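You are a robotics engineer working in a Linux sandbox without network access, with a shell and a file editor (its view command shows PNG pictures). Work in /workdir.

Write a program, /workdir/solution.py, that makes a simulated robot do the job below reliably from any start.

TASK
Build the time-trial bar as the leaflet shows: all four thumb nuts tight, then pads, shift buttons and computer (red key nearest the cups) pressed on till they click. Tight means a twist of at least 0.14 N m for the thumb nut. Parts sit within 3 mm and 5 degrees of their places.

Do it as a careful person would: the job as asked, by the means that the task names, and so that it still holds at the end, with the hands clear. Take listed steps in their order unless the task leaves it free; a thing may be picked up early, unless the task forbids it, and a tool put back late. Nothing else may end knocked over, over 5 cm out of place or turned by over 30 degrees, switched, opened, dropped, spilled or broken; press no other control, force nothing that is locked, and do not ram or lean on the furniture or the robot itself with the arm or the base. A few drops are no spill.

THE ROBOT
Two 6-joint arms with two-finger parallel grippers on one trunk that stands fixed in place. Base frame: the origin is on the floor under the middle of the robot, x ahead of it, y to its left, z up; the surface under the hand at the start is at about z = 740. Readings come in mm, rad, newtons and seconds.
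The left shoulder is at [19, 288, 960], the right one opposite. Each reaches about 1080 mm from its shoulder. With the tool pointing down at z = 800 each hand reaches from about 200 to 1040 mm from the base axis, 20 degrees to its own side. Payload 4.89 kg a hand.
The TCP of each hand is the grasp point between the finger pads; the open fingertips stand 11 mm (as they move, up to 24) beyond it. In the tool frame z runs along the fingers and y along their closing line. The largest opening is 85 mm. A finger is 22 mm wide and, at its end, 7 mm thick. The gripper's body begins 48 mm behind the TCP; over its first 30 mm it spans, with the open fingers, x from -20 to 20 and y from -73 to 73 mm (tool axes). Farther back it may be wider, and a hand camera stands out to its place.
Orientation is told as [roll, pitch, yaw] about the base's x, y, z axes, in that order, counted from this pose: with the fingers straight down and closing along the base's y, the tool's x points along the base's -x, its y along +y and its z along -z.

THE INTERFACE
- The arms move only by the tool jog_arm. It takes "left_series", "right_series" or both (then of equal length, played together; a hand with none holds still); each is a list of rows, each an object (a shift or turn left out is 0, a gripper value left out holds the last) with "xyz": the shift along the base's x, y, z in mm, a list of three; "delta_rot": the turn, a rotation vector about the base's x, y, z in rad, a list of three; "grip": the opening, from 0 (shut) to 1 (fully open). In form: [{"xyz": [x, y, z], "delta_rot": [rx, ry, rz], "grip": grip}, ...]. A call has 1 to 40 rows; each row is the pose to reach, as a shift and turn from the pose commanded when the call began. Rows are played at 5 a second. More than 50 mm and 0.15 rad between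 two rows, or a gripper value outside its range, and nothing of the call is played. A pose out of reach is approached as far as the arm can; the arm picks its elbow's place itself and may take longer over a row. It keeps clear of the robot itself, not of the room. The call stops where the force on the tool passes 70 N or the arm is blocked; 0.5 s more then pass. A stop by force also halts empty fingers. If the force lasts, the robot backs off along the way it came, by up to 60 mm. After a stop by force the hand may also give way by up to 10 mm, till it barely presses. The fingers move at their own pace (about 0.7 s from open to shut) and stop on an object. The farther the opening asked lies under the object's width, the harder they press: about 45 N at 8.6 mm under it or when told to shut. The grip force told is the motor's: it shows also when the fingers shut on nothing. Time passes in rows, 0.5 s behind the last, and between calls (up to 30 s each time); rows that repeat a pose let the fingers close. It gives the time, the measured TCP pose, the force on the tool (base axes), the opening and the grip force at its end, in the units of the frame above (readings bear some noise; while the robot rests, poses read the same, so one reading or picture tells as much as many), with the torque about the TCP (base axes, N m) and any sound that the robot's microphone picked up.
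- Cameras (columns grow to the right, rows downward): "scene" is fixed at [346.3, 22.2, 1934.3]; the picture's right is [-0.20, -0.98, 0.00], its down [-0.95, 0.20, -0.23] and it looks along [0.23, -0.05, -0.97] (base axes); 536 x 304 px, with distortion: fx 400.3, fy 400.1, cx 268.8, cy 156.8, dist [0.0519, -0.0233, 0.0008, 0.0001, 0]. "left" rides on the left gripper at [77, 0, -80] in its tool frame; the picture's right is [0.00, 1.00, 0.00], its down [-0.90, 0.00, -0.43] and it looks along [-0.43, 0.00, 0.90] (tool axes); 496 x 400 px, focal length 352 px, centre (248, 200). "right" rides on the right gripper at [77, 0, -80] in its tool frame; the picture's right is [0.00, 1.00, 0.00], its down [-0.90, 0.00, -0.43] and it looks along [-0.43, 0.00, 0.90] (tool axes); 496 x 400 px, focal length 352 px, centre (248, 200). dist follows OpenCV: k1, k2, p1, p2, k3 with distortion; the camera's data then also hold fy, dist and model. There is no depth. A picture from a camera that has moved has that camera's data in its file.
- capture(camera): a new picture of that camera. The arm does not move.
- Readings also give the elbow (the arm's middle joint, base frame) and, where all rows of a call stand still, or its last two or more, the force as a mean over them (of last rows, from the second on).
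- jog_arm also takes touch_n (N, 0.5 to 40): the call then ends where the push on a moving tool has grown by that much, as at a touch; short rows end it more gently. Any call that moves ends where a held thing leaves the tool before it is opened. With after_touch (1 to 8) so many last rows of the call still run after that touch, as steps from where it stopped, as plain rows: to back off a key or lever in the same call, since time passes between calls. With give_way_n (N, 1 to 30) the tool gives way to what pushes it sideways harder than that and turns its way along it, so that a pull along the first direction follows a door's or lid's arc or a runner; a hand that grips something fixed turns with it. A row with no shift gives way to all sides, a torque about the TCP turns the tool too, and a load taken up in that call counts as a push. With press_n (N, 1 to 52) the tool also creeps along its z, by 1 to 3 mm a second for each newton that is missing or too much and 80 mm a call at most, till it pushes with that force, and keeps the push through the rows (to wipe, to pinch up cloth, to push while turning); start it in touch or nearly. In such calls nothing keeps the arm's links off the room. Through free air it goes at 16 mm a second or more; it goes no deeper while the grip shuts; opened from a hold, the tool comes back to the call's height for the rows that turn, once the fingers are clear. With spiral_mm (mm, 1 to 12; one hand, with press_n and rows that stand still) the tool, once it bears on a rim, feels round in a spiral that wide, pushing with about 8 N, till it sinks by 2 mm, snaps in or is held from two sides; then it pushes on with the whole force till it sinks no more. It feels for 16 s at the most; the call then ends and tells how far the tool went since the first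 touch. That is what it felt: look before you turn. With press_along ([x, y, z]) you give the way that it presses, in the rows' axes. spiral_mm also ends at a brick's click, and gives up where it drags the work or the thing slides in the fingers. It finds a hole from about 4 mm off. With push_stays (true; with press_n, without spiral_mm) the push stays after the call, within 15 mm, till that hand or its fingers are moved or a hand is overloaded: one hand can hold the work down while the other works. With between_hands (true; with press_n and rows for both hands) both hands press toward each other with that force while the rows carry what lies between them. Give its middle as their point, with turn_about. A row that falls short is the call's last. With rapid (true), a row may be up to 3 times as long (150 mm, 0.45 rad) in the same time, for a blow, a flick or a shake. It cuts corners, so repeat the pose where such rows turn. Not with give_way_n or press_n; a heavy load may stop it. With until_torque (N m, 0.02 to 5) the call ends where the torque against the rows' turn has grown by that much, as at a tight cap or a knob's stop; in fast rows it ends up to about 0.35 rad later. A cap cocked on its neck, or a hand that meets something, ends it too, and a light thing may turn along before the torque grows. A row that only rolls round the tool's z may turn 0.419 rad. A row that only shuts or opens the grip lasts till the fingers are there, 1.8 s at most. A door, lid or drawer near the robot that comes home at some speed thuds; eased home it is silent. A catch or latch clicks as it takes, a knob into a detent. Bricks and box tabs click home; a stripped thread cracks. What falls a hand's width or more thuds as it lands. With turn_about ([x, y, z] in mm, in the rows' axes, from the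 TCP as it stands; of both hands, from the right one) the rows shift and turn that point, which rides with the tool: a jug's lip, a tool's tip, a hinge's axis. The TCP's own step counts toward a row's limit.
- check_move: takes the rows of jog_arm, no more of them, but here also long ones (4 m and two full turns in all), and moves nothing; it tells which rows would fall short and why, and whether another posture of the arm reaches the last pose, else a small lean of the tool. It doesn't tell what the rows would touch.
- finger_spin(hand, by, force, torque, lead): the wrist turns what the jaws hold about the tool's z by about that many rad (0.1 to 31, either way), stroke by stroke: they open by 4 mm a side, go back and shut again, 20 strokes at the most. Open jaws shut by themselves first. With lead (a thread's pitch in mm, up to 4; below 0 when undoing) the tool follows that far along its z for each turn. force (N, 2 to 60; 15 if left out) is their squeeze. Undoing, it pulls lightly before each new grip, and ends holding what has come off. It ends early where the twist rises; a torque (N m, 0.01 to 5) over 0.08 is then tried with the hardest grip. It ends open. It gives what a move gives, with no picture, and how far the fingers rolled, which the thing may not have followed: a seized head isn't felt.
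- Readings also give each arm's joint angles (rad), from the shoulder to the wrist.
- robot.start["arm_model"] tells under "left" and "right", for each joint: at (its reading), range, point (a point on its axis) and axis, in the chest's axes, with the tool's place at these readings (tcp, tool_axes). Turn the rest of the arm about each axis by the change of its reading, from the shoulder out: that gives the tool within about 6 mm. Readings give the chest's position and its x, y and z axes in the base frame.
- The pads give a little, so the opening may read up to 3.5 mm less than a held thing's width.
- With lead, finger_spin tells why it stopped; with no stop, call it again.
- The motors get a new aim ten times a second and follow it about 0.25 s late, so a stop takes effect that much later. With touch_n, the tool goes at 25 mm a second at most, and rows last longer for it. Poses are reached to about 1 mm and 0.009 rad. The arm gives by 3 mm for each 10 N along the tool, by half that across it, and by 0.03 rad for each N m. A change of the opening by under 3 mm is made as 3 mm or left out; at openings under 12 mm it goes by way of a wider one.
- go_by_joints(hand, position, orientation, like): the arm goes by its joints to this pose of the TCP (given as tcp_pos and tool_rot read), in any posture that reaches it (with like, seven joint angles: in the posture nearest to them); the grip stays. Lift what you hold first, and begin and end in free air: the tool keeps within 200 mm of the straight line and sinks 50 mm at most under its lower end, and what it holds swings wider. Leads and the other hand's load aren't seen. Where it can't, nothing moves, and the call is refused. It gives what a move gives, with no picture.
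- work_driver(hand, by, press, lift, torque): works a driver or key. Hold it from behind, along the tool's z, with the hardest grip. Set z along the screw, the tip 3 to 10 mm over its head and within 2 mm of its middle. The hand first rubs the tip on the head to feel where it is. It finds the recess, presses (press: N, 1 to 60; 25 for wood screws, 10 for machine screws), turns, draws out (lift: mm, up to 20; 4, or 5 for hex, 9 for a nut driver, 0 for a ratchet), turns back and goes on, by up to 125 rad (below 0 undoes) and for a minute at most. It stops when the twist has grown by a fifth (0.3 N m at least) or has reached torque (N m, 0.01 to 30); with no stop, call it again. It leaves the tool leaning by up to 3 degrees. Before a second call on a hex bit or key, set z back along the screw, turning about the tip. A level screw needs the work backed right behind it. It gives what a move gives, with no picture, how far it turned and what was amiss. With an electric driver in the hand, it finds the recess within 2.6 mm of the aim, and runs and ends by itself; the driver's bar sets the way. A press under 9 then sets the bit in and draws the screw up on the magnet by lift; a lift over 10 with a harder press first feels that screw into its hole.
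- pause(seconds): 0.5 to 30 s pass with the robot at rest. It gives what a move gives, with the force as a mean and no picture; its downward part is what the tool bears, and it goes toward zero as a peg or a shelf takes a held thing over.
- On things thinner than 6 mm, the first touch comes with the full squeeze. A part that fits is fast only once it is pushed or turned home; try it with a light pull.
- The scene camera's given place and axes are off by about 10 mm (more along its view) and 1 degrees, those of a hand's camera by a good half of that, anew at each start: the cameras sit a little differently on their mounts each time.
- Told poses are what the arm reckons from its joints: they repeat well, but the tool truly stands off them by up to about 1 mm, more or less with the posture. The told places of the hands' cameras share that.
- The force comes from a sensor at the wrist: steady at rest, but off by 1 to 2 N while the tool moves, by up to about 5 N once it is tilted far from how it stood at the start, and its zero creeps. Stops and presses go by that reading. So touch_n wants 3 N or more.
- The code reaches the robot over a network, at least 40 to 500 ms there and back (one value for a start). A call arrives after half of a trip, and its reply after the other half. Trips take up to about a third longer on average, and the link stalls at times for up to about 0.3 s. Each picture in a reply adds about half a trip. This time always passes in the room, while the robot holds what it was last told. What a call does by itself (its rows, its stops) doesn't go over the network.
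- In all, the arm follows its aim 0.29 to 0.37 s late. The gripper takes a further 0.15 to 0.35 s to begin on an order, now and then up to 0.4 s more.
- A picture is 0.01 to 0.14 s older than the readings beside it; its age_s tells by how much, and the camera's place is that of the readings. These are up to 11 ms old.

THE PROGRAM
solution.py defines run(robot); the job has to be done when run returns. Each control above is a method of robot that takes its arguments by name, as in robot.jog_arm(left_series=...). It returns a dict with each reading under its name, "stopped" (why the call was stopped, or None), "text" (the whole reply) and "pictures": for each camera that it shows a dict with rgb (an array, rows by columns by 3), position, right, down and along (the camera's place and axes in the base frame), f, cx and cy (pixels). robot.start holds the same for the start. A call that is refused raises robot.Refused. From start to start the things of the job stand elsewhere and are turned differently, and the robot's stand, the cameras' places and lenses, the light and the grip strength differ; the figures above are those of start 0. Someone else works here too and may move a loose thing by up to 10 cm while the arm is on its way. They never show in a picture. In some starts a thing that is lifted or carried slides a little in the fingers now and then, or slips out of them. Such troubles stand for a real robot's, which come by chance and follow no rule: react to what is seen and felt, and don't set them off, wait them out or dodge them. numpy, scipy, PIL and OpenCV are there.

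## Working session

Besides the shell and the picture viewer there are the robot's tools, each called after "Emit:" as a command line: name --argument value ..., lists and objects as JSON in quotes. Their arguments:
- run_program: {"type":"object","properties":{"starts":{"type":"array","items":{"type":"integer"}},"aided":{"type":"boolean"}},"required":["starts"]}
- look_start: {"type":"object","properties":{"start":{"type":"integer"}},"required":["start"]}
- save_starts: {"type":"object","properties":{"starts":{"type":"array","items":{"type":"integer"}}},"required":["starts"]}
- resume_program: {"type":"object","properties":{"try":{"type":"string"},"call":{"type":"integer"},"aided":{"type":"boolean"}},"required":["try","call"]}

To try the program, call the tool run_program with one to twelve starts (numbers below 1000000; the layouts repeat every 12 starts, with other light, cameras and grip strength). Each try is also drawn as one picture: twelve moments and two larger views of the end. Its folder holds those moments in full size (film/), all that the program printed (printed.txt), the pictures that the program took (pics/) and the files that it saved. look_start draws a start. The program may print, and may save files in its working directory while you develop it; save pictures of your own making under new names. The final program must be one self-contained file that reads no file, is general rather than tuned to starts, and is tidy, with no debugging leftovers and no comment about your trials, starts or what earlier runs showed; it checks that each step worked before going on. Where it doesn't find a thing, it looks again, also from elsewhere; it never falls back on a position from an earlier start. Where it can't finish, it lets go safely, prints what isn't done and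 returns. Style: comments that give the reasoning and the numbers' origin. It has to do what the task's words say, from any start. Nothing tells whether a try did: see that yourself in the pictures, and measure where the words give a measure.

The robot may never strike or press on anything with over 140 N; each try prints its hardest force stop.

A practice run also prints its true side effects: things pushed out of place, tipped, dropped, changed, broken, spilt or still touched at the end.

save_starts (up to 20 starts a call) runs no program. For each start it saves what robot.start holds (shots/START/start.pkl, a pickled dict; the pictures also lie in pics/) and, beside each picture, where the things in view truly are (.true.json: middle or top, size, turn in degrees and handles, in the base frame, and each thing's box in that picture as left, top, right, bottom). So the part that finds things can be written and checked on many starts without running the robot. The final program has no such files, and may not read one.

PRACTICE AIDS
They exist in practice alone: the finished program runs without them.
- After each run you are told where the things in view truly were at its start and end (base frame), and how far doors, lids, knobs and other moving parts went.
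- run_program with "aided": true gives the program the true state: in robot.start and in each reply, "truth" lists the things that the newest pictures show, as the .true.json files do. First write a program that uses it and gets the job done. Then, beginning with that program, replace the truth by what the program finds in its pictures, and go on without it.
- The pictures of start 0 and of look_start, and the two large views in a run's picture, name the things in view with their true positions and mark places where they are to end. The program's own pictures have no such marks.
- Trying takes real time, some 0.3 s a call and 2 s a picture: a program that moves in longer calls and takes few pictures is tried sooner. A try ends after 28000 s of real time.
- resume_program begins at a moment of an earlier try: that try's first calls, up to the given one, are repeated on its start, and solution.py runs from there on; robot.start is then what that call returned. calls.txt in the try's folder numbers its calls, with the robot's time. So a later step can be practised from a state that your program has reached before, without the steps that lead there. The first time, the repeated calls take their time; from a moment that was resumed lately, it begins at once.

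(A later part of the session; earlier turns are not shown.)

```bash
cd /workdir && sed -n 266,328p src/i_build.py; cat src/h_look.py
```

```text
            arm.travel(arm.rows_through(grasp.way_in, 8))
            raise Trouble(f"the fingers didn't shut on the {kind.name}")
        arm.balks.pop()
        # The fingers centre the part; along them it stays where it lay.
        offset = (inv(tool) @ arm.tool)[:3, 3] * [1, 0, 1]
        self.taken = grasp.held = shifted(grasp.held, -offset)
        self.carried, part.held = (part, grasp), True
        part.fell, part.pose, part.searches = tilt_of(part.pose) > 0.1, None, 0
        # Corners are held for a moment, or the lagging arm would cut them.
        way = [shifted(corner, arm.aim[:3, 3] - tool[:3, 3]) for corner in grasp.way_out for _ in range(3)]
        arm.travel(arm.rows_through(way[:-2], 8))
        self.check_hold()
        return True

    def carry(self, goal):
        part, grasp = self.carried
        if not self.go(grasp.arm, goal, self.load(), NEAR / 2):
            raise Trouble(f"there is no way to carry the {part.kind.name}")
        self.check_hold()

    def measure_hold(self):
        """Looks how the part sits in the fingers, where it may have slid. Returns the view."""
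        part, grasp = self.carried
        view, kind = grasp.arm.look(), part.kind
        pinch = pose(apply(self.taken, grasp.hold.centre))

        def match(slide, freedom, about, reach):
            where, matches = fit(kind.shape, view.tool @ pinch @ slide @ inv(pinch) @ self.taken, [view],
                                 freedom=freedom, reaches=(reach, 0.6 * reach, 3, 2, 2), about=about)
            return support(matches), inv(view.tool) @ where

        # One picture hardly tells the distance of a small part, but the table has fixed its height.
        firm, grasp.held = match(np.eye(4), (1.5, 1.5, 0.15, 0.01, 0.01, 0.02), pose(grasp.hold.centre), 6)
        note("  held", firm, inv(self.taken) @ grasp.held)
        # Given more freedom, any shape matches a little better; only a clear gain tells of a slide.
        bar, best = firm + (0.15 if gap_between(self.taken, grasp.held)[0] < 2 else -0.05), 0.0
        if bar > 0.95:
            return view
        # The pads leave a part free only in their own plane.
        for x, z, pitch in grid((0, -8, 8), (0, 5, 10), (0, -0.15, 0.15, -0.35, 0.35)):
            belief, held = match(pose((x, 0, z), (0, pitch, 0)), (10, 1, 10, 0.01, 0.3, 0.015), inv(self.taken) @ pinch, 10)
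            if belief > max(best, bar):
                best, grasp.held = belief, held
            if best > 0.8:
                break
        if best:
            note("  SLID", best, inv(pinch) @ grasp.held @ inv(self.taken) @ pinch)
            keep(view, [(kind.shape, view.tool @ grasp.held)], "slid")
        if max(best, firm) < 0.5:
            grasp.held = self.taken
            raise Trouble(f"the {kind.name} can't be made out in the fingers")
        slide, self.taken = gap_between(self.taken, grasp.held)[0], grasp.held
        if kind.symmetry == ROUND and slide > 2:
            raise Trouble(f"the {kind.name} has slid in the fingers")
        return view

    def let_go(self, free):
        """Eases off and opens the fingers just enough. Returns the part and its pose."""
        part, grasp = self.carried
        arm = grasp.arm
        arm.relax(free)
        where = arm.tool @ grasp.held
        arm.grip(max(arm.gap, release_gap(grasp.hold)))


# ---------------------------------------------------------------------------------------------
# Looking round
# ---------------------------------------------------------------------------------------------

SURVEY_Z = 1080.0       # over everything on the table, and low enough to make out a thumb nut
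# x, y to the arm's own side, yaw towards that side in degrees. Till the walls are known, the
# forearm has to stay within the shoulder's width, which it does up to y = 280.
INNER_LOOKS = [(380, 200, 0), (430, 260, 90), (760, 260, 90), (640, 150, 0), (760, 260, -90), (740, 120, -160),
               (480, 270, -90)]
OUTER_LOOKS = [(740, 0), (600, 90), (420, 0)]
# Places in the stand's frame and yaws: turning the hand tells the camera's offset from the stand's.
STAND_LOOKS = [((-60, 0, 320), 0), ((50, 0, 220), 90), ((50, 0, 220), 0), ((50, 0, 220), -90)]
SURE = 0.4              # the merit above which a find needs no second look


def tool_down(at, yaw=0.0):
    return flat(*at, np.radians(yaw)) @ pose(turn=DOWN)


class Lookout:
    """Moves the arms about, one at a time, and keeps the scene up to date."""

    def __init__(self, robot):
        self.arms = [Arm(robot, "left"), Arm(robot, "right")]
        self.scene = Scene(self.arms)
        self.busy = None        # the arm that is away from its resting place

    def go(self, arm, goal, load=None, room=2 * NEAR):
        """Takes the hand, open or as the load has it, to a pose with this much room. Returns False if it can't."""
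        if self.busy not in (None, arm):
            self.park(self.busy)
        space, load = self.scene.space(arm), load or Load(FULL_GAP)
        if space.ease(goal, load) < room:
            return False
        # The fingers move at an end of the way that has room for it.
        when = "never" if load.holds or abs(load.gap - arm.gap) < 1.5 else "first" if space.ease(arm.aim, load) > WIDE else "last"
        rows = next(filter(arm.reaches, space.routes(goal, Load(arm.gap) if when == "last" else load)), None)
        if rows is None:
            return False
        self.busy = arm
        if when == "first":
            arm.grip(load.gap)
        arm.travel(rows)
        if when == "last":
            arm.grip(load.gap)
        return True

    def park(self, arm):
        for x, y in grid((300, 420), (450, 380, 280) if self.scene.walls else (280,)):
            if self.go(arm, tool_down((x, arm.side * y, 1200)), Load(arm.gap)):
                self.scene.parked[arm], self.busy = arm.body(), None
                return
        raise Trouble(f"the {arm.name} arm finds no way to its resting place")

    def arms_for(self, place):
        """Both arms, the one on that side of the stand first."""
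        return self.arms[::1 if place[1] > self.arms[0].stand[1, 3] else -1]

    def look_from(self, arm, tool):
        """The view from this pose in a list, which is empty if the hand doesn't get there."""
        try:
            return [arm.look()] if self.go(arm, tool) else []
        except Trouble as trouble:
            print(f"Leaving out a view: {trouble}.")
            return []

    def inner_views(self, lower=0):
        return [view for arm in self.arms for x, y, yaw in INNER_LOOKS
                for view in self.look_from(arm, tool_down((x, arm.side * y, SURVEY_Z - lower), arm.side * yaw))]

    def outer_views(self):
        views = []
        for arm in self.arms[::-1]:
            # The forearm stands out by 200 mm. With no wall seen on its side, the hand goes no
            # farther than the inner views have shown the table to be open.
            edge = (self.scene.high if arm.side > 0 else -self.scene.low)[1]
            for x, yaw in OUTER_LOOKS:
                views += self.look_from(arm, tool_down((x, arm.side * min(edge - 205, 560), SURVEY_Z), arm.side * yaw))
        return views

    def survey(self):
        scene = self.scene
        for arm in self.arms:
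            self.park(arm)
        views = self.inner_views()
        stand = scene.find_stand(views)
        if stand is None:
            views += self.inner_views(lower=50)
            stand = scene.find_stand(views)
        if stand is None:
            raise Trouble("the stand is not to be seen")
        for arm in self.arms:
            arm.stand = stand
        for arm in self.arms[::-1]:
            for at, yaw in STAND_LOOKS:
                views += self.look_from(arm, tool_down(apply(stand, at), yaw))
            arm.stand, matches = fit(STAND, stand, [view for view in views if view.arm is arm],
                                     freedom=(30, 30, 1, 0.002, 0.002, 0.3),
                                     reaches=(20, 14, 10, 6, 4, 3, 2, 1.5, 1.5), calibrate=True)
            note("stand", arm.name, arm.stand, arm.camera_error, support(matches))
            if support(matches) < 0.5:
                raise Trouble(f"the {arm.name} camera can't be matched to the stand")
        # The arms tell the same place up to 4 mm apart, which would blur what they see together.
        middle = np.mean([arm.stand for arm in self.arms], axis=0)
        for arm in self.arms:
            arm.realign((middle - arm.stand)[:3, 3] * [1, 1, 0])
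        scene.find_leaflets(views)
        scene.find_edges(views)
        views += self.outer_views()
        scene.find_leaflets(views)
        note("room", scene.low - stand[:2, 3], scene.high - stand[:2, 3], len(scene.leaflets))
        # Parts that are found no longer confuse the search for those that they hide.
        scene.find_parts(views, SURE)
        for _ in range(3):
            doubtful = scene.find_parts(views, 0.15) if scene.missing() else {}
            scene.find_clutter(views)
            if all([self.confirm(part, views) for part in doubtful]):
                break

    def look_at(self, arms, shape, where, but, distance, unlike=(), first=None):
        """A new view of a shape, from where most of it shows and from another side than before."""
        target = middle_of(shape, where)
        for arm in arms:
            others = self.scene.shapes(arm, but)

            def worth(tool):
                repeats = sum(gap_between(tool, view.tool)[1] < 1.2 for view in unlike)
                return (min(Sight(arm, tool, FULL_GAP).share(shape, where, others), 0.7) - 0.3 * repeats
                        + 0.25 * (tool is first) - 0.03 * gap_between(arm.aim if first is None else first, tool)[1])
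            tools = [*viewpoints(target, distance), *viewpoints(target, distance + 70)]
            for tool in sorted(tools if first is None else [first] + tools, key=worth, reverse=True):
                if self.go(arm, tool):
                    return [arm.look()]
        return []

    def confirm(self, part, views):
        """Takes a close look at a doubtful find, and drops it if it is something else."""
        close, belief, middle, reach = [], 0, part.middle, part.kind.radius + 40
        for look in range(2):
            close += self.look_at(self.arms_for(middle), part.kind.shape, part.pose, part, 210, close)
            if close and not part.fell:
                belief, where = self.scene.match(part, close)
            elif close and look:
                # It takes two sides to tell how a fallen part lies.
                belief, where = self.scene.find_fallen(part, close, middle[:2] - reach, middle[:2] + reach)
            # With every pose allowed, other things can be made to match by up to 0.7. Each vain search lowers the bar.
            if belief > (0.75 - 0.08 * part.searches if part.fell else 0.55):
                note("  confirm", part.kind.name, belief, where)
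                keep(close[-1], [(part.kind.shape, where)], "confirm")
                part.pose = where
                break
        else:
            note("  confirm NOT", part.kind.name, belief, middle)
            self.scene.decoys.append((part.kind, middle))
            part.pose = None
        views += close
        return part.pose is not None

    def inspect(self, arm, part, first=None):
        """Looks at a part just before it is taken. Returns whether it still lies where it was known."""
        scene, kind, before, middle = self.scene, part.kind, part.pose, part.middle
        arms, views = self.arms[::arm.side], []
        for _ in range(2):
            views += self.look_at(arms, kind.shape, before, part, 220, views, None if views else first)
            if not views:
                raise Trouble(f"there is no way to look at the {kind.name}")
            belief, where = scene.match(part, views)
            note("  inspect", kind.name, belief, inv(before) @ where)
            keep(views[-1], [(kind.shape, where)], "inspect")
            if belief < 0.85:
                # Someone may have moved it by up to 100 mm, and half its outline may still match.
                part.lose(middle)
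                scene.find_parts(views, 0.2, middle[:2] - 130 - kind.radius, middle[:2] + 130 + kind.radius, part)
                rival = (0, None) if part.pose is None else scene.match(part, views)
                if rival[0] > max(belief + 0.08, 0.6):
                    belief, where = rival
                    note("  MOVED", kind.name, belief, inv(before) @ where)
            if belief > (0.7 if len(views) == 1 else 0.5):
                part.pose = where
                return norm(part.middle - middle) < 8 and abs(tilt_of(where) - tilt_of(before)) < 0.1
            part.pose = before
        part.lose(middle)
        return False

    def hunt(self, part):
        """Looks for a missing part: round where it was last, then all over the table."""
        scene, views = self.scene, []

        def find(*corners):
            merits = scene.find_parts(views, 0.15, *corners) if views else {}
            if views and part.fell:
                belief, where = scene.find_fallen(part, views, *corners)
                note("  fallen", part.kind.name, belief, where)
                if belief > 0.4:
                    part.pose, merits[part] = where, 0
            for found, merit in merits.items():
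                if (merit > SURE or self.confirm(found, views)) and not found.handled:
                    # Till now it may have been kept clear of as something unknown.
                    scene.clutter = [each for each in scene.clutter if not overlaps(found.kind.shape, found.pose, [each])]
            return part.pose is not None

        def look_round(place, distance, count):
            seen = []
            for _ in range(count):
                seen += self.look_at(self.arms_for(place), part.kind.shape, pose(place), None, distance, seen)
            views.extend(seen)

        if part.last is not None:
            # Aimed at the height of the bar's top, the views take in both the bar and the table round it.
            look_round(part.last + (0, 0, STUD_TOP), 260, 4)
            if any(find(part.last[:2] - 300, part.last[:2] + 300) for _ in range(2)):
                return
        part.last = None
        views += self.inner_views() + self.outer_views()
        if find():
            return
        # What lies under the bar shows only from low down.
        stand = self.arms[0].stand
        for y in (-110, 110):
            look_round(apply(stand, (0, y, 0)), 240, 3)
        if not find(stand[:2, 3] - 300, stand[:2, 3] + 300):
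            # The next search allows for its having been knocked over, or taken for something else.
            part.fell, scene.decoys = True, []
```

```bash
cd /workdir && cat src/f_plan.py src/g_scene.py
```

```text
# ---------------------------------------------------------------------------------------------
# Planning: where the hand, what it holds and the arm's links keep clear of everything
# ---------------------------------------------------------------------------------------------

LINK_RADIUS = 70.0      # the wrist's housings stand out about that far from the joints
CLEAR_OF_TRUNK = 250.0  # the least x of the TCP
NEAR, WIDE = 4.0, 15.0  # room to keep in slow straight moves, and in fast ones
OVERHEAD = TABLE_Z + 240        # with the TCP at this height the hand clears all that is built
TALLEST = 88.0          # of the loose parts
LEVERS = np.array([700, 700, 500, 260, 260, 100])   # about how many mm the hand moves for a rad of each joint


@functools.cache
def hand_skin(gap):
    solids = finger_solids(gap)
    return np.r_[Body(solids[:2] + solids[3:5]).skin(4), Body(solids[2::3]).skin(7), Body(BODY_SOLIDS).skin(11)]


class Load:
    """Points on the hand at one opening and on the part that it holds, in the tool frame."""

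    def __init__(self, gap, kind=None, held=None):
        self.gap, self.holds = gap, kind is not None
        self.points = hand_skin(round(gap))
        # The hand's body is modelled more coarsely than the fingers, so it gets more room.
        self.slack = 4 * ramp(-self.points[:, 2], 10, 100)
        if kind:
            self.points = np.r_[self.points, apply(held, kind.skin)]
            self.slack = np.r_[self.slack, np.zeros(len(kind.skin))]

    def over_table(self, tool):
        return (apply(tool, self.points)[:, 2] - self.slack).min() - TABLE_Z


class Obstacles:
    """Bodies with their poses."""

    def __init__(self, things):
        self.things = things
        bounds = np.array([apply(where, body.bounds) for body, where in things]).reshape(-1, 8, 3)
        self.low, self.high = bounds.min(1), bounds.max(1)

    def distance(self, points, up_to, slack=0.0):
        """The least distance from the points to the things, less each point's slack; up_to at most."""
        slack = np.broadcast_to(slack, len(points))
        least, reach, columns = up_to, up_to + slack.max(), points.T.copy()
        close = np.all((self.low < columns.max(1) + reach) & (self.high > columns.min(1) - reach), axis=1)
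        for k in np.flatnonzero(close):
            near, (body, where) = within(columns, self.low[k] - reach, self.high[k] + reach), self.things[k]
            if len(near):
                least = min(least, (body.distance(apply(inv(where), points[near]), reach) - slack[near]).min())
        return least


def swing(a, b, turn):
    """Rows from a to b that go round the vertical by this angle, which may be the long way."""
    back = flat(0, 0, 0, -turn) @ b
    n = int(max(gap_between(a, b)[0] / (0.8 * ROW_MM), (abs(turn) + gap_between(a, back)[1]) / ROW_RAD)) + 1
    return [pose(blend(a, b, s)[:3, 3], (flat(0, 0, 0, s * turn) @ blend(a, back, s))[:3, :3])
            for s in np.arange(1, n + 1) / n]


class Space(Obstacles):
    """The room that one arm has among some things."""

    def __init__(self, arm, things):
        super().__init__(things)
        self.arm = arm

    def plus(self, shape, where):
        return Space(self.arm, self.things + [(shape, where)])

    def room(self, tools, load):
        points = np.vstack([apply(tool, load.points) for tool in tools])
        return self.distance(points, WIDE + 1, np.tile(load.slack, len(tools)))

    def slack(self, joints):
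        """How far the links keep clear, in mm, or the joints within their limits, in 0.01 rad."""
        tool, (_, _, elbow, wrist, knuckle, _), _ = self.arm.forward(joints)
        links = np.r_[np.linspace(elbow, wrist, 7), [knuckle]]
        return min(links[:, 2].min() - TABLE_Z - LINK_RADIUS, self.distance(links, WIDE, LINK_RADIUS),
                   tool[0, 3] - CLEAR_OF_TRUNK, 100 * ((self.arm.limits - joints[:, None]) * (-1, 1)).min())

    def ease(self, tool, load):
        return min(self.room([tool], load), load.over_table(tool))

    def posture(self, tools, near=None):
        """The joint angles at the last of these poses, or None if the arm can't pass through them all."""
        for tool in tools:
            near = self.arm.solve(tool, near)
            if near is None or self.slack(near) < 0:
                return None
        return near

    def clear(self, start, end, load, need):
        """Whether the load keeps this much room on the straight way between two poses."""
        way = steps(start, end, 9, 0.05)
        return all(self.distance(apply(tool, load.points), need + 1, load.slack) >= need for tool in way)

    def rise(self, tool, load, height):
        """The pose at this height that the hand can rise to, or None.

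        At the edge of its reach the arm has to straighten the fingers or draw in as it rises.
        """
        if height <= tool[2, 3]:
            return tool
        top = at_height(tool, height)
        inward = 0.5 * (height - tool[2, 3]) * unit((self.arm.pivots[0] - tool[:3, 3]) * [1, 1, 0])
        for end in (top, upright(top), shifted(top, inward)):
            way = steps(tool, end, 80, 0.3)
            if self.posture([tool, *way]) is not None:
                need = min(NEAR, self.room([tool], load) - 0.5)
                return end if self.clear(tool, end, load, need) and min(map(load.over_table, way)) > 0 else None
        return None

    def way_out(self, tool, load, moves):
        """The first of these moves (each a list of shifts) after which the hand can rise freely.

        Returns its waypoints, or None. Where the hand starts tight, it only must not get tighter.
        """
        need = min(NEAR, self.room([tool], load) - 0.5)
        for shifts in moves:
            path = [tool] + [shifted(tool, by) for by in np.cumsum(shifts, axis=0)]
            if (all(self.clear(a, b, load, need) for a, b in zip(path, path[1:])) and self.room(path[-1:], load) > NEAR
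                    and self.posture(path) is not None and self.rise(path[-1], load, OVERHEAD) is not None):
                return path[1:]
        return None

    def wind_out(self, tool, load):
        """Waypoints that work a part out from under the bar by shifts and turns, from a random tree; or None."""
        need, random = min(NEAR + 1, self.room([tool], load) - 0.5), np.random.default_rng(0)

        def free_rows(a, b):
            return list(itertools.takewhile(lambda row: self.room([row], load) >= need, steps(a, b, 7, 0.03)))

        def free(a, b):
            return len(free_rows(a, b)) == len(steps(a, b, 7, 0.03))

        tree = [[shifted(tool, (0, 0, 5))]]
        for _ in range(500):
            way = tree[random.integers(len(tree) // 2, len(tree))]
            x, y, z, yaw = random.normal(size=4) * (60, 60, 10, 0.6) * random.integers(2, size=4)
            rows = free_rows(way[-1], pose(way[-1][:3, 3] + (x, y, abs(z)), (flat(0, 0, 0, yaw) @ way[-1])[:3, :3]))
            if len(rows) > 1 and self.posture(rows[-1:], self.arm.solve(tool)) is not None:
                tree.append(way + rows[-1:])
                up = self.way_out(rows[-1], load, [[(0, 0, 30)]])
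                if up:
                    return straightened(tree[-1], free) + up
        return None

    def routes(self, goal, load):
        """Ways from the arm's pose to the goal, as rows: first those that go up, across and down."""
        arm, start = self.arm, self.arm.aim
        there = self.posture([goal])
        if there is None or self.ease(goal, load) < NEAR / 2:
            return
        if close(start, goal, 12, 0.1):
            yield [goal]
        # The wrist can't roll all the way round, so the joints tell which way to turn.
        by_joints = ((there - arm.joints) * arm.axes[:, 2])[[0, 5]].sum()
        # A loose part may have been moved unseen, so long ways rather go over the top of them all.
        floors = (TALLEST + WIDE, WIDE) if norm((goal - start)[:2, 3]) > 50 else (WIDE,)
        heights = [min(start[2, 3], goal[2, 3]), *np.arange(OVERHEAD - 180, OVERHEAD + 270, 30)]
        for floor, height in itertools.product(floors, heights):
            if min(load.over_table(at_height(end, max(height, end[2, 3]))) for end in (start, goal)) < floor:
                continue
            a, b = (self.rise(end, load, height) for end in (start, goal))
            if a is None or b is None:
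                continue
            across = swing(a, b, by_joints + wrap(yaw_of(b) - yaw_of(a) - by_joints))
            if (min(map(load.over_table, [a, *across])) > WIDE and self.room([a, *across], load) > WIDE
                    and self.posture(across[::-3][::-1], arm.joints) is not None):
                # The arm lags by 0.3 s and would cut the corners, so they are held for a moment.
                up = steps(start, a, ROW_MM, ROW_RAD) + [a] if a is not start else []
                down = [b, b] + steps(b, goal, ROW_MM, ROW_RAD) if b is not goal else []
                yield up + across + down
        here = arm.solve(start, arm.joints)
        corners = self.detour(arm.joints if here is None else here, there, load)
        note("  detour", corners and len(corners))
        if corners:
            yield arm.rows_through([arm.forward(joints)[0] for a, b in zip(corners, corners[1:])
                                    for joints in [a, *between(a, b, 30), b]], 20)

    def detour(self, start, goal, load):
        """The postures at the corners of a free way, from two random trees that grow together; or None."""
        def margins(joints):
            tool = self.arm.forward(joints)[0]
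            # The links' radius holds some room already. The last margin is WIDE where the fingers lean by 45 degrees.
            return np.array([self.room([tool], load), load.over_table(tool), self.slack(joints) + WIDE / 2,
                             WIDE - 100 * (tool[2, 2] + 0.7)])

        def free(joints):
            # From an end that is tight, the way only has to widen slowly.
            need = np.min([least + 0.04 * norm(LEVERS * (joints - end)) for end, least in ends], axis=0)
            return np.all(margins(joints) >= np.minimum(need, WIDE))

        def grow(tree, aim):
            branch = tree[norm(LEVERS * (np.array([each[-1] for each in tree]) - aim)).argmin()]
            reached = list(itertools.takewhile(free, between(branch[-1], aim)))
            if reached:
                tree.append(branch + reached[-1:])
            return bool(reached)

        ends = [(end, margins(end) - 0.5) for end in (start, goal)]
        trees, random = ([[start]], [[goal]]), self.arm.random
        for turn in range(1500):
            own, other = trees[turn % 2], trees[1 - turn % 2]
            aim = own[random.integers(len(own))][-1] + random.normal(size=6) * random.choice((10, 40, 120)) / LEVERS
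            if grow(own, aim) and grow(other, own[-1][-1]) and np.allclose(own[-1][-1], other[-1][-1]):
                return straightened(trees[0][-1] + trees[1][-1][-2::-1], lambda a, b: all(map(free, between(a, b))))
        return None


def straightened(way, free):
    """The way without the corners that can be cut."""
    corners = way[:1]
    while len(way) > 1:
        way = next((way[k:] for k in range(len(way) - 1, 1, -1) if free(way[0], way[k])), way[1:])
        corners.append(way[0])
    return corners


def between(a, b, mm=10):
    """Postures from just after a to b, about so far apart at the hand."""
    return np.linspace(a, b, int(norm(LEVERS * (b - a)) / mm) + 2)[1:]


def upright(tool):
    """The pose with the fingers turned straight down by the shortest way."""
    lean = np.arccos(np.clip(-tool[2, 2], -1, 1)) * unit(np.cross(tool[:3, 2], (0, 0, -1)))
    return pose(tool[:3, 3], Rotation.from_rotvec(lean).as_matrix() @ tool[:3, :3])


def backwards(tool):
    """Moves that draw the hand back along its fingers."""
    return [[-length * tool[:3, 2]] for length in (70, 110, 160, 40, 25)]


def lifts(tool):
    """Moves that take a part off the table: up, back, or just off the table and out sideways."""
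    sideways = [[(0, 0, 5), length * heading(a), (0, 0, 30)] for length in (15, 30, 50, 80, 120) for a in range(0, 360, 30)]
    return [[(0, 0, 35)], *backwards(tool), *sideways]


def grasps(kind, where):
    """Tool poses that pinch a part which lies so, each with its hold and its pitch about the closing line."""
    for hold in kind.holds:
        centre, axis = apply(where, hold.centre), where[:3, :3] @ hold.axis
        if abs(axis[2]) > 0.72:
            continue
        for y, pitch in itertools.product((axis, -axis), np.radians((0, 12, -12, 24, -24, 36, -36, 48, -48, 58, -58, 65))):
            z = Rotation.from_rotvec(pitch * y).apply(unit(y[2] * y - [0, 0, 1]))
            x = np.cross(y, z)
            # A leaning finger is lowest at one corner; the pinch moves there, 7 of its 11 mm off the middle.
            # Under the wing, a finger that leans far may have to lie lower than that.
            for off_middle in (7, 0) if abs(pitch) > 0.9 else (7,):
                tip = centre + hold.bite * z + off_middle * np.clip(x[2] / 0.6, -1, 1) * x
                tip[2] = max(tip[2], TABLE_Z + 1.5 + 11 * abs(x[2]) + 16 * abs(y[2]))
                yield pose(tip - tip_reach(hold.width) * z, np.c_[x, y, z]), hold, abs(pitch)


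def leanings(pitches, yaw_step):
    """The tool's axes at these pitches about the closing line, all round the vertical; in degrees."""
    return Rotation.from_euler("yz", grid(pitches, range(0, 360, yaw_step)) * (-1, 1), degrees=True).as_matrix() @ DOWN


def touching(point, axes):
    """The tool pose that has the lowest corner of the shut fingertips on the point."""
    return pose(point - axes @ (-11 * np.clip(axes[2, 0] / 0.1, -1, 1), 0, tip_reach(0)), axes)


def viewpoints(target, distance):
    """Tool poses from which the camera has the target this far ahead, just under the fingertips."""
    in_tool = apply(CAMERA_MOUNT, distance * unit((0, 0.1, 1)))
    return [pose(target - axes @ in_tool, axes) for axes in leanings((0, -20, 25), 45)]


# ---------------------------------------------------------------------------------------------
# The scene: what is known of the room and of where each part is
# ---------------------------------------------------------------------------------------------

REACH_LOW, REACH_HIGH = (180.0, -950.0), (1280.0, 950.0)    # what the hand cameras can survey
FRINGE = 70.0           # the outer strip of that, where they see too little of what stands on the table
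WORKPLACE = 680.0       # mm to either side of the stand; what lies beyond belongs to other jobs
KNOCK = Body([box((-20, 20), (-20, 20), (-60, -40))])       # marks a place that the palm has to shun


def overlaps(shape, where, things):
    return Obstacles(things).distance(apply(where, shape.inside), 1.0) < 0


def middle_of(shape, where):
    return apply(where, shape.bounds.mean(0))


class Part:
    def __init__(self, kind):
        self.kind = kind
        self.pose = None        # where it lies loose; None while it is held, mounted or missing
        self.seat = None        # its place on the stand, once it is mounted
        self.last = None        # where it was last known to be, till it has been looked for there
        self.fell = False       # whether it has been dropped, so that it may lie on any side
        self.held = False
        self.handled = False    # whether it has ever been picked up
        self.searches = 0       # how often the whole table has been searched for it

    @property
    def middle(self):
        return middle_of(self.kind.shape, self.pose)

    def distance(self, points):
        return self.kind.shape.distance(apply(inv(self.pose), points), 200).min()

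    def lose(self, near):
        self.pose, self.held, self.last = None, False, np.r_[near[:2], TABLE_Z]


class Scene:
    def __init__(self, arms):
        self.arms = arms
        self.parts = [Part(kind) for kind in KINDS for _ in kind.seats]
        self.leaflets, self.walls, self.clutter = [], [], []
        self.parked = {}        # each arm's body at its resting place
        self.decoys = []        # kinds and places at which a close look showed something else
        self.low, self.high = np.array(REACH_LOW), np.array(REACH_HIGH)     # the table's corners

    def loose(self, kind=None):
        return [p for p in self.parts if p.pose is not None and kind in (None, p.kind)]

    def missing(self, kind=None):
        return [p for p in self.parts if p.pose is None and p.seat is None and not p.held and kind in (None, p.kind)]

    def built(self, arm, but=None):
        if arm.stand is None:
            return []
        return [(STAND, arm.stand)] + [(p.kind.shape, arm.stand @ p.seat) for p in self.parts if p.seat is not None and p is not but]

    def shapes(self, arm, but=None):
        """All things of known shape, which may hide others in a picture."""
        return self.built(arm, but) + self.leaflets + [(p.kind.shape, p.pose) for p in self.loose() if p is not but]

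    def fixed(self, arm):
        others = [body for other, body in self.parked.items() if other is not arm]
        return self.clutter + self.walls + others + [(KNOCK, tool) for tool in arm.knocks]

    def space(self, arm, but=None):
        return Space(arm, self.shapes(arm, but) + self.fixed(arm))

    def space_with(self, arm, filled):
        """The space as it would be with these seats filled and no loose parts about."""
        built = [(kind.shape, arm.stand @ seat) for kind, seat in filled]
        return Space(arm, [(STAND, arm.stand)] + built + self.leaflets + self.fixed(arm))

    def space_ahead(self, arm, part):
        """The space as it will be when it is this part's turn."""
        step = KINDS.index(part.kind)
        built = self.space_with(arm, [(kind, seat) for kind in KINDS[:step + 1] for seat in kind.seats])
        return Space(arm, built.things + [(p.kind.shape, p.pose) for p in self.loose() if p is not part])

    def find_stand(self, views):
        table = TableMap(views, [], (300, -400), (1000, 400))
        found = table.search(*pattern(STAND), np.radians(np.arange(-45, 46, 3)), 1)
        return found[0][1] if found and found[0][0] > 0.2 else None

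    def find_leaflets(self, views):
        arm = self.arms[0]
        known = self.built(arm)
        table = TableMap(views, known, (arm.stand[0, 3] + 100, -1200), (REACH_HIGH[0], 1200))
        found = []
        for side in (1, -1):
            for score, guess in table.search(*leaflet_corner(side), np.radians(np.arange(-15, 16, 1.5)), 6):
                belief, where = examine(LEAFLET, guess, views, known, reaches=(12, 8, 4, 2))
                found.append((score * belief, where))
        self.leaflets = []
        for merit, where in sorted(found, key=lambda entry: -entry[0]):
            if merit > 0.11 and not overlaps(LEAFLET, where, self.shapes(arm)):
                self.leaflets.append((LEAFLET, where))

    def find_edges(self, views):
        """The table's edges. Nothing is known of the room beyond, so a wall is assumed on each but the front one."""
        arm = self.arms[0]
        table = TableMap(views, self.shapes(arm), REACH_LOW, REACH_HIGH)
        self.walls = []
        for axis, corner, sign in ((0, self.low, -1), (0, self.high, 1), (1, self.low, -1), (1, self.high, 1)):
            span = (self.low[0], self.high[0]) if axis else arm.stand[1, 3] + np.array([-600, 600])
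            edge = table.long_line(axis, span, arm.stand[axis, 3] + sign * np.array([280, 1500]))
            if edge is None and axis:
                edge = corner[axis] - sign * FRINGE
            if edge is not None:
                corner[axis] = edge
                if (axis, sign) != (0, -1):
                    extent = [(-2000, 2000), (-2000, 2000), (0, 2500)]
                    extent[axis] = (edge, edge + sign * 1000)
                    self.walls.append((Body([box(*extent)]), np.eye(4)))

    def find_clutter(self, views):
        table = TableMap(views, self.shapes(self.arms[0]), self.low, self.high)
        self.clutter = [(Body([solid]), np.eye(4)) for solid in table.clutter(self.low + 25, self.high - 25)]

    def match(self, part, views):
        """How credible a loose part is near its pose in these views, and where exactly."""
        # Each fit starts from the table again, or its small errors in height would add up.
        height = apply(part.pose, part.kind.shape.corners)[:, 2].min() - TABLE_Z
        guess = shifted(part.pose, (0, 0, -height)) if height < 3 else part.pose
        belief, where = examine(part.kind.shape, guess, views, self.shapes(views[-1].arm, part))
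        # A round part's fit spins freely, and would take the planned grasp round with it.
        return belief, where @ flat(0, 0, 0, -yaw_of(inv(guess) @ where) * (part.kind.symmetry == ROUND))

    def map(self, views, known, low, high):
        return TableMap(views, known, np.maximum(low, self.low - 30), np.minimum(high, self.high + 30))

    def decoy(self, kind, where):
        middle = middle_of(kind.shape, where)
        return (abs(middle[1] - self.arms[0].stand[1, 3]) > WORKPLACE
                or any(k is kind and norm(at - middle) < 10 for k, at in self.decoys))

    def find_parts(self, views, least, low=REACH_LOW, high=REACH_HIGH, only=None):
        """Looks for the missing parts, or for only one, between two corners. Returns the finds with their merits."""
        arm = views[-1].arm
        known = self.shapes(arm)
        table = self.map(views, known, low, high)
        wanted, guesses, found = [only] if only else [part for part in self.missing() if not part.fell], [], {}
        for kind in KINDS:
            count = sum(part.kind is kind for part in wanted)
            for score, guess in table.search(*pattern(kind.shape), kind.yaws(np.eye(4)), count + 5) if count else ():
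                belief, where = examine(kind.shape, guess, views, known)
                if belief > 0.5 and not self.decoy(kind, where):
                    guesses.append((score * belief, kind, where))
        for merit, kind, where in sorted(guesses, key=lambda entry: -entry[0]):
            parts = [part for part in wanted if part.kind is kind and part.pose is None]
            if merit > least and parts and not overlaps(kind.shape, where, self.shapes(arm)):
                part = min(parts, key=lambda p: np.inf if p.last is None else norm(p.last - where[:3, 3]))
                part.pose, found[part] = where, merit
                note("  found", kind.name, merit, where)
        return found

    def find_fallen(self, part, views, low=REACH_LOW, high=REACH_HIGH):
        """Looks for a dropped part, on any of its sides and on or against other things.

        Returns how credible the best pose is, and that pose.
        """
        kind, shape, random = part.kind, part.kind.shape, np.random.default_rng(0)
        known = self.shapes(views[-1].arm, part)
        table = self.map(views, [each for each in known if each[0].colour == shape.colour] + self.leaflets, low, high)
        # It can't lie where something else does: what was there before it fell, unless it knocked that aside.
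        things, solid = Obstacles(known), self.built(views[-1].arm) + self.leaflets + self.clutter * part.handled
        solid += [(p.kind.shape, p.pose) for p in self.loose() if p is not part and self.match(p, views)[0] > 0.7]

        def judge(guess, freedom):
            belief, where = examine(shape, guess, views, known, freedom)
            skin = apply(where, kind.skin)
            height = skin[:, 2].min() - TABLE_Z
            borne = -3 < min(height, abs(things.distance(skin, 10))) < 4 and not overlaps(shape, where, solid)
            shown = sorted(view.share(shape, where, known) for view in views)[-2:]
            # A pad's outline is the same either way up, so a pose that also explains marks counts for more.
            index, outline = shape.edges_seen(apply(inv(where), views[-1].camera[:3, 3]))
            belief *= 1 + 0.5 * np.average(shape.is_mark[index], weights=shape.lengths[index] * (outline | shape.is_mark[index]))
            return belief * ramp(min(shown), 0, 0.3) * (borne and not self.decoy(kind, where)), where

        def guesses(rests, heights, count):
            found = [(score, guess @ raised) for rest in rests for raised in (shifted(rest, (0, 0, z)) for z in heights)
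                     for score, guess in table.search(*pattern(shape, raised), kind.yaws(rest), 4)]
            return [guess for _, guess in best(found, count)]

        def best(pool, count=1):
            return sorted(pool, key=lambda entry: -entry[0])[:count]

        # The map is too coarse to tell how a small part is turned.
        turns = np.radians(range(0, 360, 30)) if kind.radius < 15 else [0]
        lying = best([judge(turned_about(guess, middle_of(shape, guess), (0, 0, yaw)), ON_TABLE)
                      for guess in guesses(kind.rests, [0], 10) for yaw in turns] + [(0, None)])[0]
        if lying[0] > 0.9:
            return lying
        pool = [judge(guess, LEANING) for guess in (
            *guesses(kind.rests, [0, 10, 20, 30], 20), *guesses(kind.rests, range(40, 170, 10), 10),
            *guesses(kind.slants(), [0], 20), *[part.pose] * (part.pose is not None))]
        # A leaning part matches its guess only roughly, so the best fits are shaken and tried again.
        for spread in np.linspace(0.6, 0.1, 150 * bool(pool)):
            where = best(pool, 8)[int(min(len(pool), 8) * random.random() ** 2)][1]
            shaken = turned_about(where, middle_of(shape, where), spread * random.normal(size=3) * 0.6)
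            pool.append(judge(shifted(shaken, 8 * spread * random.normal(size=3)), LEANING))
        # Given more freedom, any shape matches a little better.
        return best([lying] + [entry for entry in pool if entry[0] > lying[0] + 0.08])[0]
```

```bash
cd /workdir && cat src/d_arm.py src/e_find.py
```

```text
# ---------------------------------------------------------------------------------------------
# One arm: its reach, its moves, its camera
# ---------------------------------------------------------------------------------------------

ROW_MM, ROW_RAD = 46.0, 0.135       # a little under what one row may take


class Trouble(Exception):
    """A step did not work out; the caller may look again and retry."""


class Arm:
    def __init__(self, robot, name):
        self.robot, self.name = robot, name
        self.side = 1 if name == "left" else -1
        self.reading = robot.start
        self.lens = robot.start["pictures"][name]
        self.heard = ""
        self.camera_error = np.eye(4)       # true camera pose in the frame of the told one
        self.offset = np.zeros(3)           # brings the places that this arm tells into line with the other's
        self.tcp_bias = np.zeros(3)         # the TCP as the camera's pose implies it, less the told TCP
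        self.stand = None                   # the stand's pose as this arm sees it
        self.latest = None                  # the picture taken since the last move, if any
        self.aim = self.tool                # the commanded pose, which rows count from
        self.random = np.random.default_rng(0)
        self.balks = []                     # tool poses that it failed to get to or to grip at
        self.knocks = []                    # tool poses at which something unseen stopped a long move
        model = robot.start["arm_model"][name]
        self.turning = [i for i, axis in enumerate(model["axis"]) if norm(axis) > 0.5]
        chest = pose(robot.start["chest position"], np.array(robot.start["chest axes"]).T)
        self.zero = np.array(model["at"])[self.turning]
        # The model is good to 6 mm only, so the joints keep short of their ends, and the elbow
        # and the wrist well short of straight, where the arm would have to turn fast.
        self.limits = np.array(model["range"])[self.turning] + (0.12, -0.12)
        self.limits[2, 0], self.limits[4] = 0.35, (0.35, np.pi - 0.35)
        # Leaning back or folded any farther, the arm comes near the trunk or its own shoulder.
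        self.limits[1, 0], self.limits[2, 1] = -0.7, 2.6
        self.pivots = apply(chest, np.array(model["point"])[self.turning])
        self.axes = unit(np.array(model["axis"])[self.turning]) @ chest[:3, :3].T
        self.home = chest @ pose(model["tcp"], Rotation.from_matrix(np.array(model["tool_axes"]).T).as_matrix())

    def read(self, key):
        return np.array(self.reading[f"{self.name}_{key}"], float)

    @property
    def tool(self):
        """The measured pose of the TCP, in the frame that this arm's pictures are told in."""
        if self.latest is not None:
            return self.latest.tool
        axes = Rotation.from_euler("xyz", self.read("tool_rot")).as_matrix() @ DOWN
        return pose(self.read("tcp_pos") + self.tcp_bias, axes)

    @property
    def gap(self):
        return float(np.clip(self.read("finger_gap"), 0, FULL_GAP))

    @property
    def joints(self):
        return self.read("joint angles")[self.turning]

    def forward(self, joints):
        """The tool's pose, and a point on and the direction of each joint's axis."""
        turns = Rotation.from_rotvec(self.axes * (joints - self.zero)[:, None]).as_matrix()
        turn, shift, pivots, axes = np.eye(3), np.zeros(3), [], []
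        for own, pivot, axis in zip(turns, self.pivots, self.axes):
            pivots.append(turn @ pivot + shift)
            axes.append(turn @ axis)
            turn = turn @ own
            shift = pivots[-1] - turn @ pivot
        return pose(shift, turn) @ self.home, np.array(pivots), np.array(axes)

    def solve(self, target, near=None):
        """Joint angles for a tool pose, or None if it is out of reach.

        With near, the wrist roll stays continuous with those angles; else it is the least roll.
        """
        joints = (self.zero if near is None else near).copy()
        for _ in range(25):
            tool, pivots, axes = self.forward(joints)
            # The first five joints place the TCP and aim the fingers; the last one only rolls.
            miss = np.r_[target[:3, 3] - tool[:3, 3], 300 * (target[:3, 2] - tool[:3, 2])]
            if norm(miss) < 0.3:
                break
            jacobian = np.c_[np.cross(axes, tool[:3, 3] - pivots), 300 * np.cross(axes, tool[:3, 2])][:5].T
            step = np.linalg.solve(jacobian.T @ jacobian + 30 * np.eye(5), jacobian.T @ miss)
            joints[:5] += step * min(1, 0.5 / abs(step).max())
            joints[2] = max(joints[2], 0.2)
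        else:
            return None
        joints[5] += turn_between(tool, target) @ axes[5]
        if near is None:
            joints[5] = wrap(joints[5])
        return joints

    def balks_near(self, tool):
        return sum(close(tool, balk, 10, 0.15) for balk in self.balks)

    def body(self):
        """The forearm and hand where they are now, with the room that the robot keeps between its arms."""
        line = [*self.forward(self.joints)[1][2:], self.tool[:3, 3]]
        cube = 85 * grid((-1, 1), (-1, 1), (-1, 1))
        return Body([np.r_[a + cube, b + cube] for a, b in zip(line, line[1:])]), np.eye(4)

    def call(self, control, **arguments):
        try:
            self.reading = getattr(self.robot, control)(**arguments)
        except self.robot.Refused as refusal:
            raise Trouble(f"{control} was refused: {refusal}") from refusal
        self.heard += str(self.reading.get("heard") or "")
        self.latest = None
        self.aim = self.tool
        return self.reading

    def jog(self, rows, **options):
        return self.call("jog_arm", **{f"{self.name}_series": rows}, **options)["stopped"]

    def as_rows(self, poses):
        """Poses as rows. A turn goes on past half a circle, as it would else be read the other way round."""
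        rows, turn = [], np.zeros(3)
        for p in poses:
            short = turn_between(self.aim, p)
            turn = min(short, short - 2 * np.pi * unit(short), key=lambda way: norm(way - turn))
            rows.append({"xyz": (p[:3, 3] - self.aim[:3, 3]).tolist(), "delta_rot": turn.tolist()})
        return rows

    def reaches(self, poses):
        """Whether the robot, which keeps clear of itself, can follow these poses."""
        some = poses[::-1][::1 + len(poses) // 40][::-1]
        try:
            verdict = self.robot.check_move(**{f"{self.name}_series": self.as_rows(some)})["text"]
        except self.robot.Refused:
            return False
        if "fall short" in verdict: note("  UNREACHABLE", poses[-1], verdict[30:])
        return "fall short" not in verdict

    def play(self, poses, **options):
        """Plays poses as rows. Returns why it stopped, or None."""
        for first in range(0, len(poses), 40):
            start, part = self.aim, poses[first:first + 40]
            if self.jog(self.as_rows(part), **options):
                break
            if first + 40 < len(poses) and not close(part[-1], self.tool, 4, 0.03):
                return "it fell short"
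            # The tool stops a few tenths of a mm off its aim, by chance. Taking each reading for
            # the aim would add up two such errors; a third of it only mends a lasting offset.
            if close(part[-1], self.tool, 2.5, 0.03) and "press_n" not in options:
                self.aim = blend(part[-1], self.tool, 0.33 if gap_between(start, part[-1])[0] > 1 else 0)
        return self.reading["stopped"]

    def rows_through(self, waypoints, step=ROW_MM):
        return [row for a, b in zip([self.aim, *waypoints], waypoints)
                for row in steps(a, b, step, min(step / 200, ROW_RAD))]

    def travel(self, rows):
        """Plays rows that should meet nothing. Where they do, the hand goes back as it came."""
        way = [self.aim, *rows]
        stopped = self.play(rows) or ("it fell short" if gap_between(rows[-1], self.tool)[0] > 8 else None)
        if stopped:
            if "left the tool" not in stopped:
                reached = np.argmin([np.dot(gap_between(row, self.tool), (1, 300)) for row in way])
                self.play(self.rows_through(way[reached::-1], 20))
                if not close(way[reached], self.tool, 60, 0.6):
                    self.knocks.append(way[reached])
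            raise Trouble(f"the {self.name} arm was stopped: {stopped}")

    def exactly(self, target):
        """Goes to a pose close by, to 0.3 mm across.

        The arm doesn't act on steps under about 1 mm and ends each move off by chance. So it
        comes in from a little way off, again if need be.
        """
        for _ in range(5):
            self.travel(self.rows_through([shifted(target, (2.5, 2.5, 2.5)) @ pose(turn=(0.02, 0.02, 0.02)), target]))
            if norm((self.tool - target)[:2, 3]) < 0.3 and gap_between(target, self.tool)[1] < 0.006:
                break

    def grip(self, gap):
        aim = self.aim
        self.jog([{"grip": float(np.clip(gap / FULL_GAP, 0, 1))}])
        if close(aim, self.tool, 2.5, 0.03):
            self.aim = aim

    def move_fingers(self, gap, to):
        """Opens the fingers, takes them to a pose close by and shuts them there."""
        self.grip(gap)
        self.travel(self.rows_through([to], 5))
        self.grip(0)

    def relax(self, free):
        """Gives way till the force is as in free air. The arm yields by up to 0.3 mm a newton."""
        for _ in range(4):
            push = self.read("force") - free
            if norm(push) < 4:
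                break
            self.play(self.rows_through([shifted(self.aim, 0.25 * push)], 5))

    def realign(self, by):
        self.offset, self.tcp_bias = self.offset + by, self.tcp_bias + by
        self.aim, self.stand = shifted(self.aim, by), shifted(self.stand, by)

    def look(self):
        self.latest = View(self.robot.capture(camera=self.name)["pictures"][self.name], self)
        bias = self.latest.tool[:3, 3] - self.read("tcp_pos")
        self.aim, self.tcp_bias = shifted(self.aim, bias - self.tcp_bias), bias
        return self.latest


# ---------------------------------------------------------------------------------------------
# Finding: pictures are laid onto level planes, where a shape's outline is slid over them
# ---------------------------------------------------------------------------------------------

CELL, LEVEL, DIRECTIONS = 2.5, 5.0, 8       # mm across, mm in height, bins of edge direction


def pattern(shape, rest=np.eye(4)):
    """Rows (x, y, z, direction) along the shape's outline and marks from above, and points of its colour."""
    corners = apply(rest, shape.corners)
    eye = apply(inv(rest), np.r_[corners[:, :2].mean(0), 5000])
    index, is_outline = shape.edges_seen(eye)
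    tangents = shape.tangents[index] @ rest[:3, :3].T
    keep = (is_outline | shape.is_mark[index]) & (abs(tangents[:, 2]) < 0.9)
    edges = np.c_[apply(rest, shape.points[index]), np.arctan2(tangents[:, 1], tangents[:, 0])][keep]
    chance = shape.lengths[index][keep]
    some = np.random.default_rng(0).choice(len(edges), min(60, len(edges)), replace=False, p=chance / chance.sum())
    colour, painted = shape.paint(rest)
    return edges[some], {colour: apply(rest, painted[:20])}


def leaflet_corner(side):
    """The pattern of one lower corner of a leaflet, which is seldom in view as a whole."""
    along, y = np.arange(0.0, 160, 10), side * LEAFLET_WIDTH / 2
    bottom = [(0, y - side * t, 0, np.pi / 2) for t in along]
    upright = [(0.57 * z, y, z, 0) for z in along // 40 * 20]
    # The bare table beside it tells the corner from the printed frames.
    return np.array(bottom + upright), {"white": np.array([(0.57 * z, y - side * (t + 10), z) for z in (10, 40) for t in along]),
                                        "bare": grid((10, 30), y + side * np.array([15, 30]), (0,))}


class TableMap:
    """What several views show together of a rectangle of the table and of the space above it."""

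    def __init__(self, views, known, low, high):
        self.low = np.array(low, float)
        self.size = tuple(np.ceil((np.array(high) - low) / CELL).astype(int))
        self.views = [(view, view.clear_of(known)) for view in views]
        self.cache = {}

    def layers(self, height):
        """For each view: a function that lays an image onto this level, where it is seen, and how far off."""
        cells = np.array([[0, CELL, self.low[0]], [CELL, 0, self.low[1]], [0, 0, TABLE_Z + height], [0, 0, 1]])
        rows, columns = (i.astype(np.float32) for i in np.ogrid[:self.size[0], :self.size[1]])
        for view, clear in self.views:
            to_camera = (inv(view.camera) @ cells)[:3]
            lens = np.array([[view.focal, 0, view.centre[0]], [0, view.focal, view.centre[1]], [0, 0, 1]])
            lay = functools.partial(cv2.warpPerspective, M=lens @ to_camera, dsize=self.size[::-1],
                                    flags=cv2.INTER_LINEAR | cv2.WARP_INVERSE_MAP)
            a, b, c = to_camera[2].astype(np.float32)
            depth = a * columns + b * rows + c
            seen = lay(clear.astype(np.float32)) * (depth > 20)
            if seen.any():
                yield view, lay, seen, depth

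    def mean(self, height, feature, channels=()):
        """A feature's mean over the views; near ones count more, as they show more."""
        total, weights = np.zeros(channels + self.size, np.float32), np.full(self.size, 0.02, np.float32)
        for view, lay, seen, depth in self.layers(height):
            weight = seen / np.maximum(depth / 300, 1) ** 3
            total += weight * feature(view, lay)
            weights += weight
        return total / weights

    def edges(self, height):
        """For each direction, how clearly the views agree on an edge that runs that way."""
        def doubled_angle(view, lay):
            image = lay(np.log(view.tone + 0.15))
            dx, dy = (cv2.Sobel(image, -1, *order, scale=1 / 8) for order in ((0, 1), (1, 0)))
            add = np.ones((1, 3), np.float32)
            a, b = cv2.transform(dy * dy - dx * dx, add), cv2.transform(-2 * dx * dy, add)
            return np.array([a, b]) / (np.hypot(a, b) + 0.003)    # half weight at 3 % a cell: above soft shadows
        if height not in self.cache:
            a, b = self.mean(height, doubled_angle, (2,))
            angles = 2 * np.pi * np.arange(DIRECTIONS, dtype=np.float32) / DIRECTIONS
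            self.cache[height] = [to_bytes(cv2.GaussianBlur(np.maximum(a * np.cos(t) + b * np.sin(t), 0), (0, 0), 0.6))
                                  for t in angles]
        return self.cache[height]

    def tints(self, height, colour):
        if (height, colour) not in self.cache:
            self.cache[height, colour] = to_bytes(self.mean(height, lambda view, lay: lay(view.tint(colour))))
        return self.cache[height, colour]

    def along(self, images, points, yaw):
        """The mean over these points, each in its own image, for every place of the origin."""
        total = np.zeros(self.size, np.uint16)
        for image, shift in zip(images, (apply(flat(0, 0, 0, yaw), points[:, :3])[:, :2] / CELL).round().astype(int)):
            if np.all(abs(shift) < self.size):
                target = tuple(slice(max(0, -s), n - max(0, s)) for s, n in zip(shift, self.size))
                total[target] += image[tuple(slice(max(0, s), n - max(0, -s)) for s, n in zip(shift, self.size))]
        return total / np.float32(255 * len(points))

    def search(self, edges, patches, yaws, count):
        """The poses on the table at which outline and colour suit a pattern best, with their scores."""
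        step = LEVEL if np.ptp(edges[:, 2]) < 100 else 4 * LEVEL
        # Both long sides have to show: one alone could be any straight edge.
        sides = np.array_split(edges[edges[:, 1].argsort()], 2)
        best, best_yaw = np.zeros(self.size, np.float32), np.zeros(self.size)
        for yaw in yaws:
            score = np.ones(self.size, np.float32)
            for colour, points in patches.items():
                score *= self.along([self.tints(2 * step * round(z / step / 2), colour) for z in points[:, 2]], points, yaw)
            for side in sides:
                fields = [self.edges(step * round(z / step))[round((direction + yaw) / np.pi * DIRECTIONS) % DIRECTIONS]
                          for z, direction in side[:, 2:]]
                score *= np.sqrt(self.along(fields, side, yaw))
            best_yaw[score > best] = yaw
            np.maximum(best, score, out=best)
        peaks = np.argwhere((best == cv2.dilate(best, np.ones((9, 9)))) & (best > 0.08))
        peaks = sorted(map(tuple, peaks), key=lambda cell: -best[cell])[:count]
        return [(float(best[cell]), flat(*(self.low + CELL * np.array(cell)), TABLE_Z, best_yaw[cell])) for cell in peaks]

    def long_line(self, axis, span, search):
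        """Where, within search, an edge of the table lies that crosses this axis; None if none shows.

        Looks along the stretch of the other axis given by span, and allows for a skew of 2 degrees.
        """
        field = np.moveaxis(self.edges(0)[0 if axis else DIRECTIONS // 2], axis, 0) / 255
        seen = np.moveaxis(self.mean(0, lambda view, lay: 1) > 0.5, axis, 0)
        places, others = (self.low[i] + CELL * np.arange(self.size[i]) for i in (axis, 1 - axis))
        columns = np.flatnonzero((others > span[0]) & (others < span[1]))
        best = np.zeros(len(places))
        for skew in np.radians(np.arange(-2, 2.1, 0.5)):
            rows = np.arange(len(places))[:, None] + np.round(skew * (columns - columns.mean())).astype(int)
            rows = np.clip(rows, 0, len(places) - 1)
            best = np.maximum(best, field[rows, columns].sum(1) / np.maximum(seen[rows, columns].sum(1), 500 / CELL))
        best *= (places > min(search)) & (places < max(search))
        # A wall's foot has a second edge just behind, that of its shadow; take the nearer one.
        strong = places[best > max(0.36, 0.7 * best.max())]
        return strong[abs(strong - search[0]).argmin()] if len(strong) else None

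    def clutter(self, low, high):
        """Solids round whatever stands between these corners and is not known.

        A place is taken if it is in view and next to no view shows bare table behind it.
        """
        heights = np.arange(2, 300, 10)
        cells = self.low + CELL * np.moveaxis(np.indices(self.size), 0, 2)[::2, ::2]
        taken = np.zeros((*cells.shape[:2], len(heights)), bool)
        for k, height in enumerate(heights):
            views, bare = np.zeros((2, *self.size), np.float32)
            for view, lay, seen, _ in self.layers(height):
                views += seen
                bare += seen * lay(view.tint("bare"))
            taken[..., k] = ((views > (0.5 if k else 1.5)) & (bare < 0.15 * views))[::2, ::2]
        # Thin shreds are shadows and the like, and what is there stands on the table.
        taken[..., 0] &= np.all((cells > low) & (cells < high), axis=2)
        taken = ndimage.binary_opening(taken & taken[..., :1], np.ones((3, 3, 1)))
        labels = ndimage.label(taken)[0]
        index = np.argwhere(taken & np.isin(labels, labels[..., 0]))
        points = np.c_[cells[index[:, 0], index[:, 1]], TABLE_Z + heights[index[:, 2]] + 5]
        # One hull for each thing and each 60 mm square, so that none swallows a part beside it.
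        group = np.unique(np.c_[labels[tuple(index.T)], index[:, :2] // 12], axis=0, return_inverse=True)[1].ravel()
        spread = grid((-1, 1), (-1, 1), (-10, 0))
        return [(points[group == g, None] + spread).reshape(-1, 3) for g in np.unique(group)]


def best_views(views, shape, where, others, count):
    worth = [v.share(shape, where, others) / norm(v.camera[:3, 3] - where[:3, 3]) for v in views]
    return [views[i] for i in np.argsort(worth)[::-1][:count] if worth[i] > 0]


def colour_share(views, shape, where, others):
    """How well the pixels that the shape would cover have its colour."""
    (colour, painted), tints = shape.paint(where), []
    for view in views:
        points = apply(where, painted)
        pixels = view.project(points[view.shows(points, others, 2.0)])
        if len(pixels):
            tints += view.sample(view.tint(colour), pixels[None])[0].tolist()
    return np.sum(tints) / max(len(tints), 5)


def examine(shape, guess, views, others, freedom=ON_TABLE, reaches=(8, 5, 3, 2)):
    """Fits a shape near the guess. Returns how credible it is there, from 0 to 1, and its pose."""
    views = best_views(views, shape, guess, others, 4)
    where, matches = fit(shape, guess, views, others, freedom, reaches, about=pose(turn=guess[:3, :3].T))
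    return support(matches) * min(1.0, colour_share(views, shape, where, others) / 0.7), where
```

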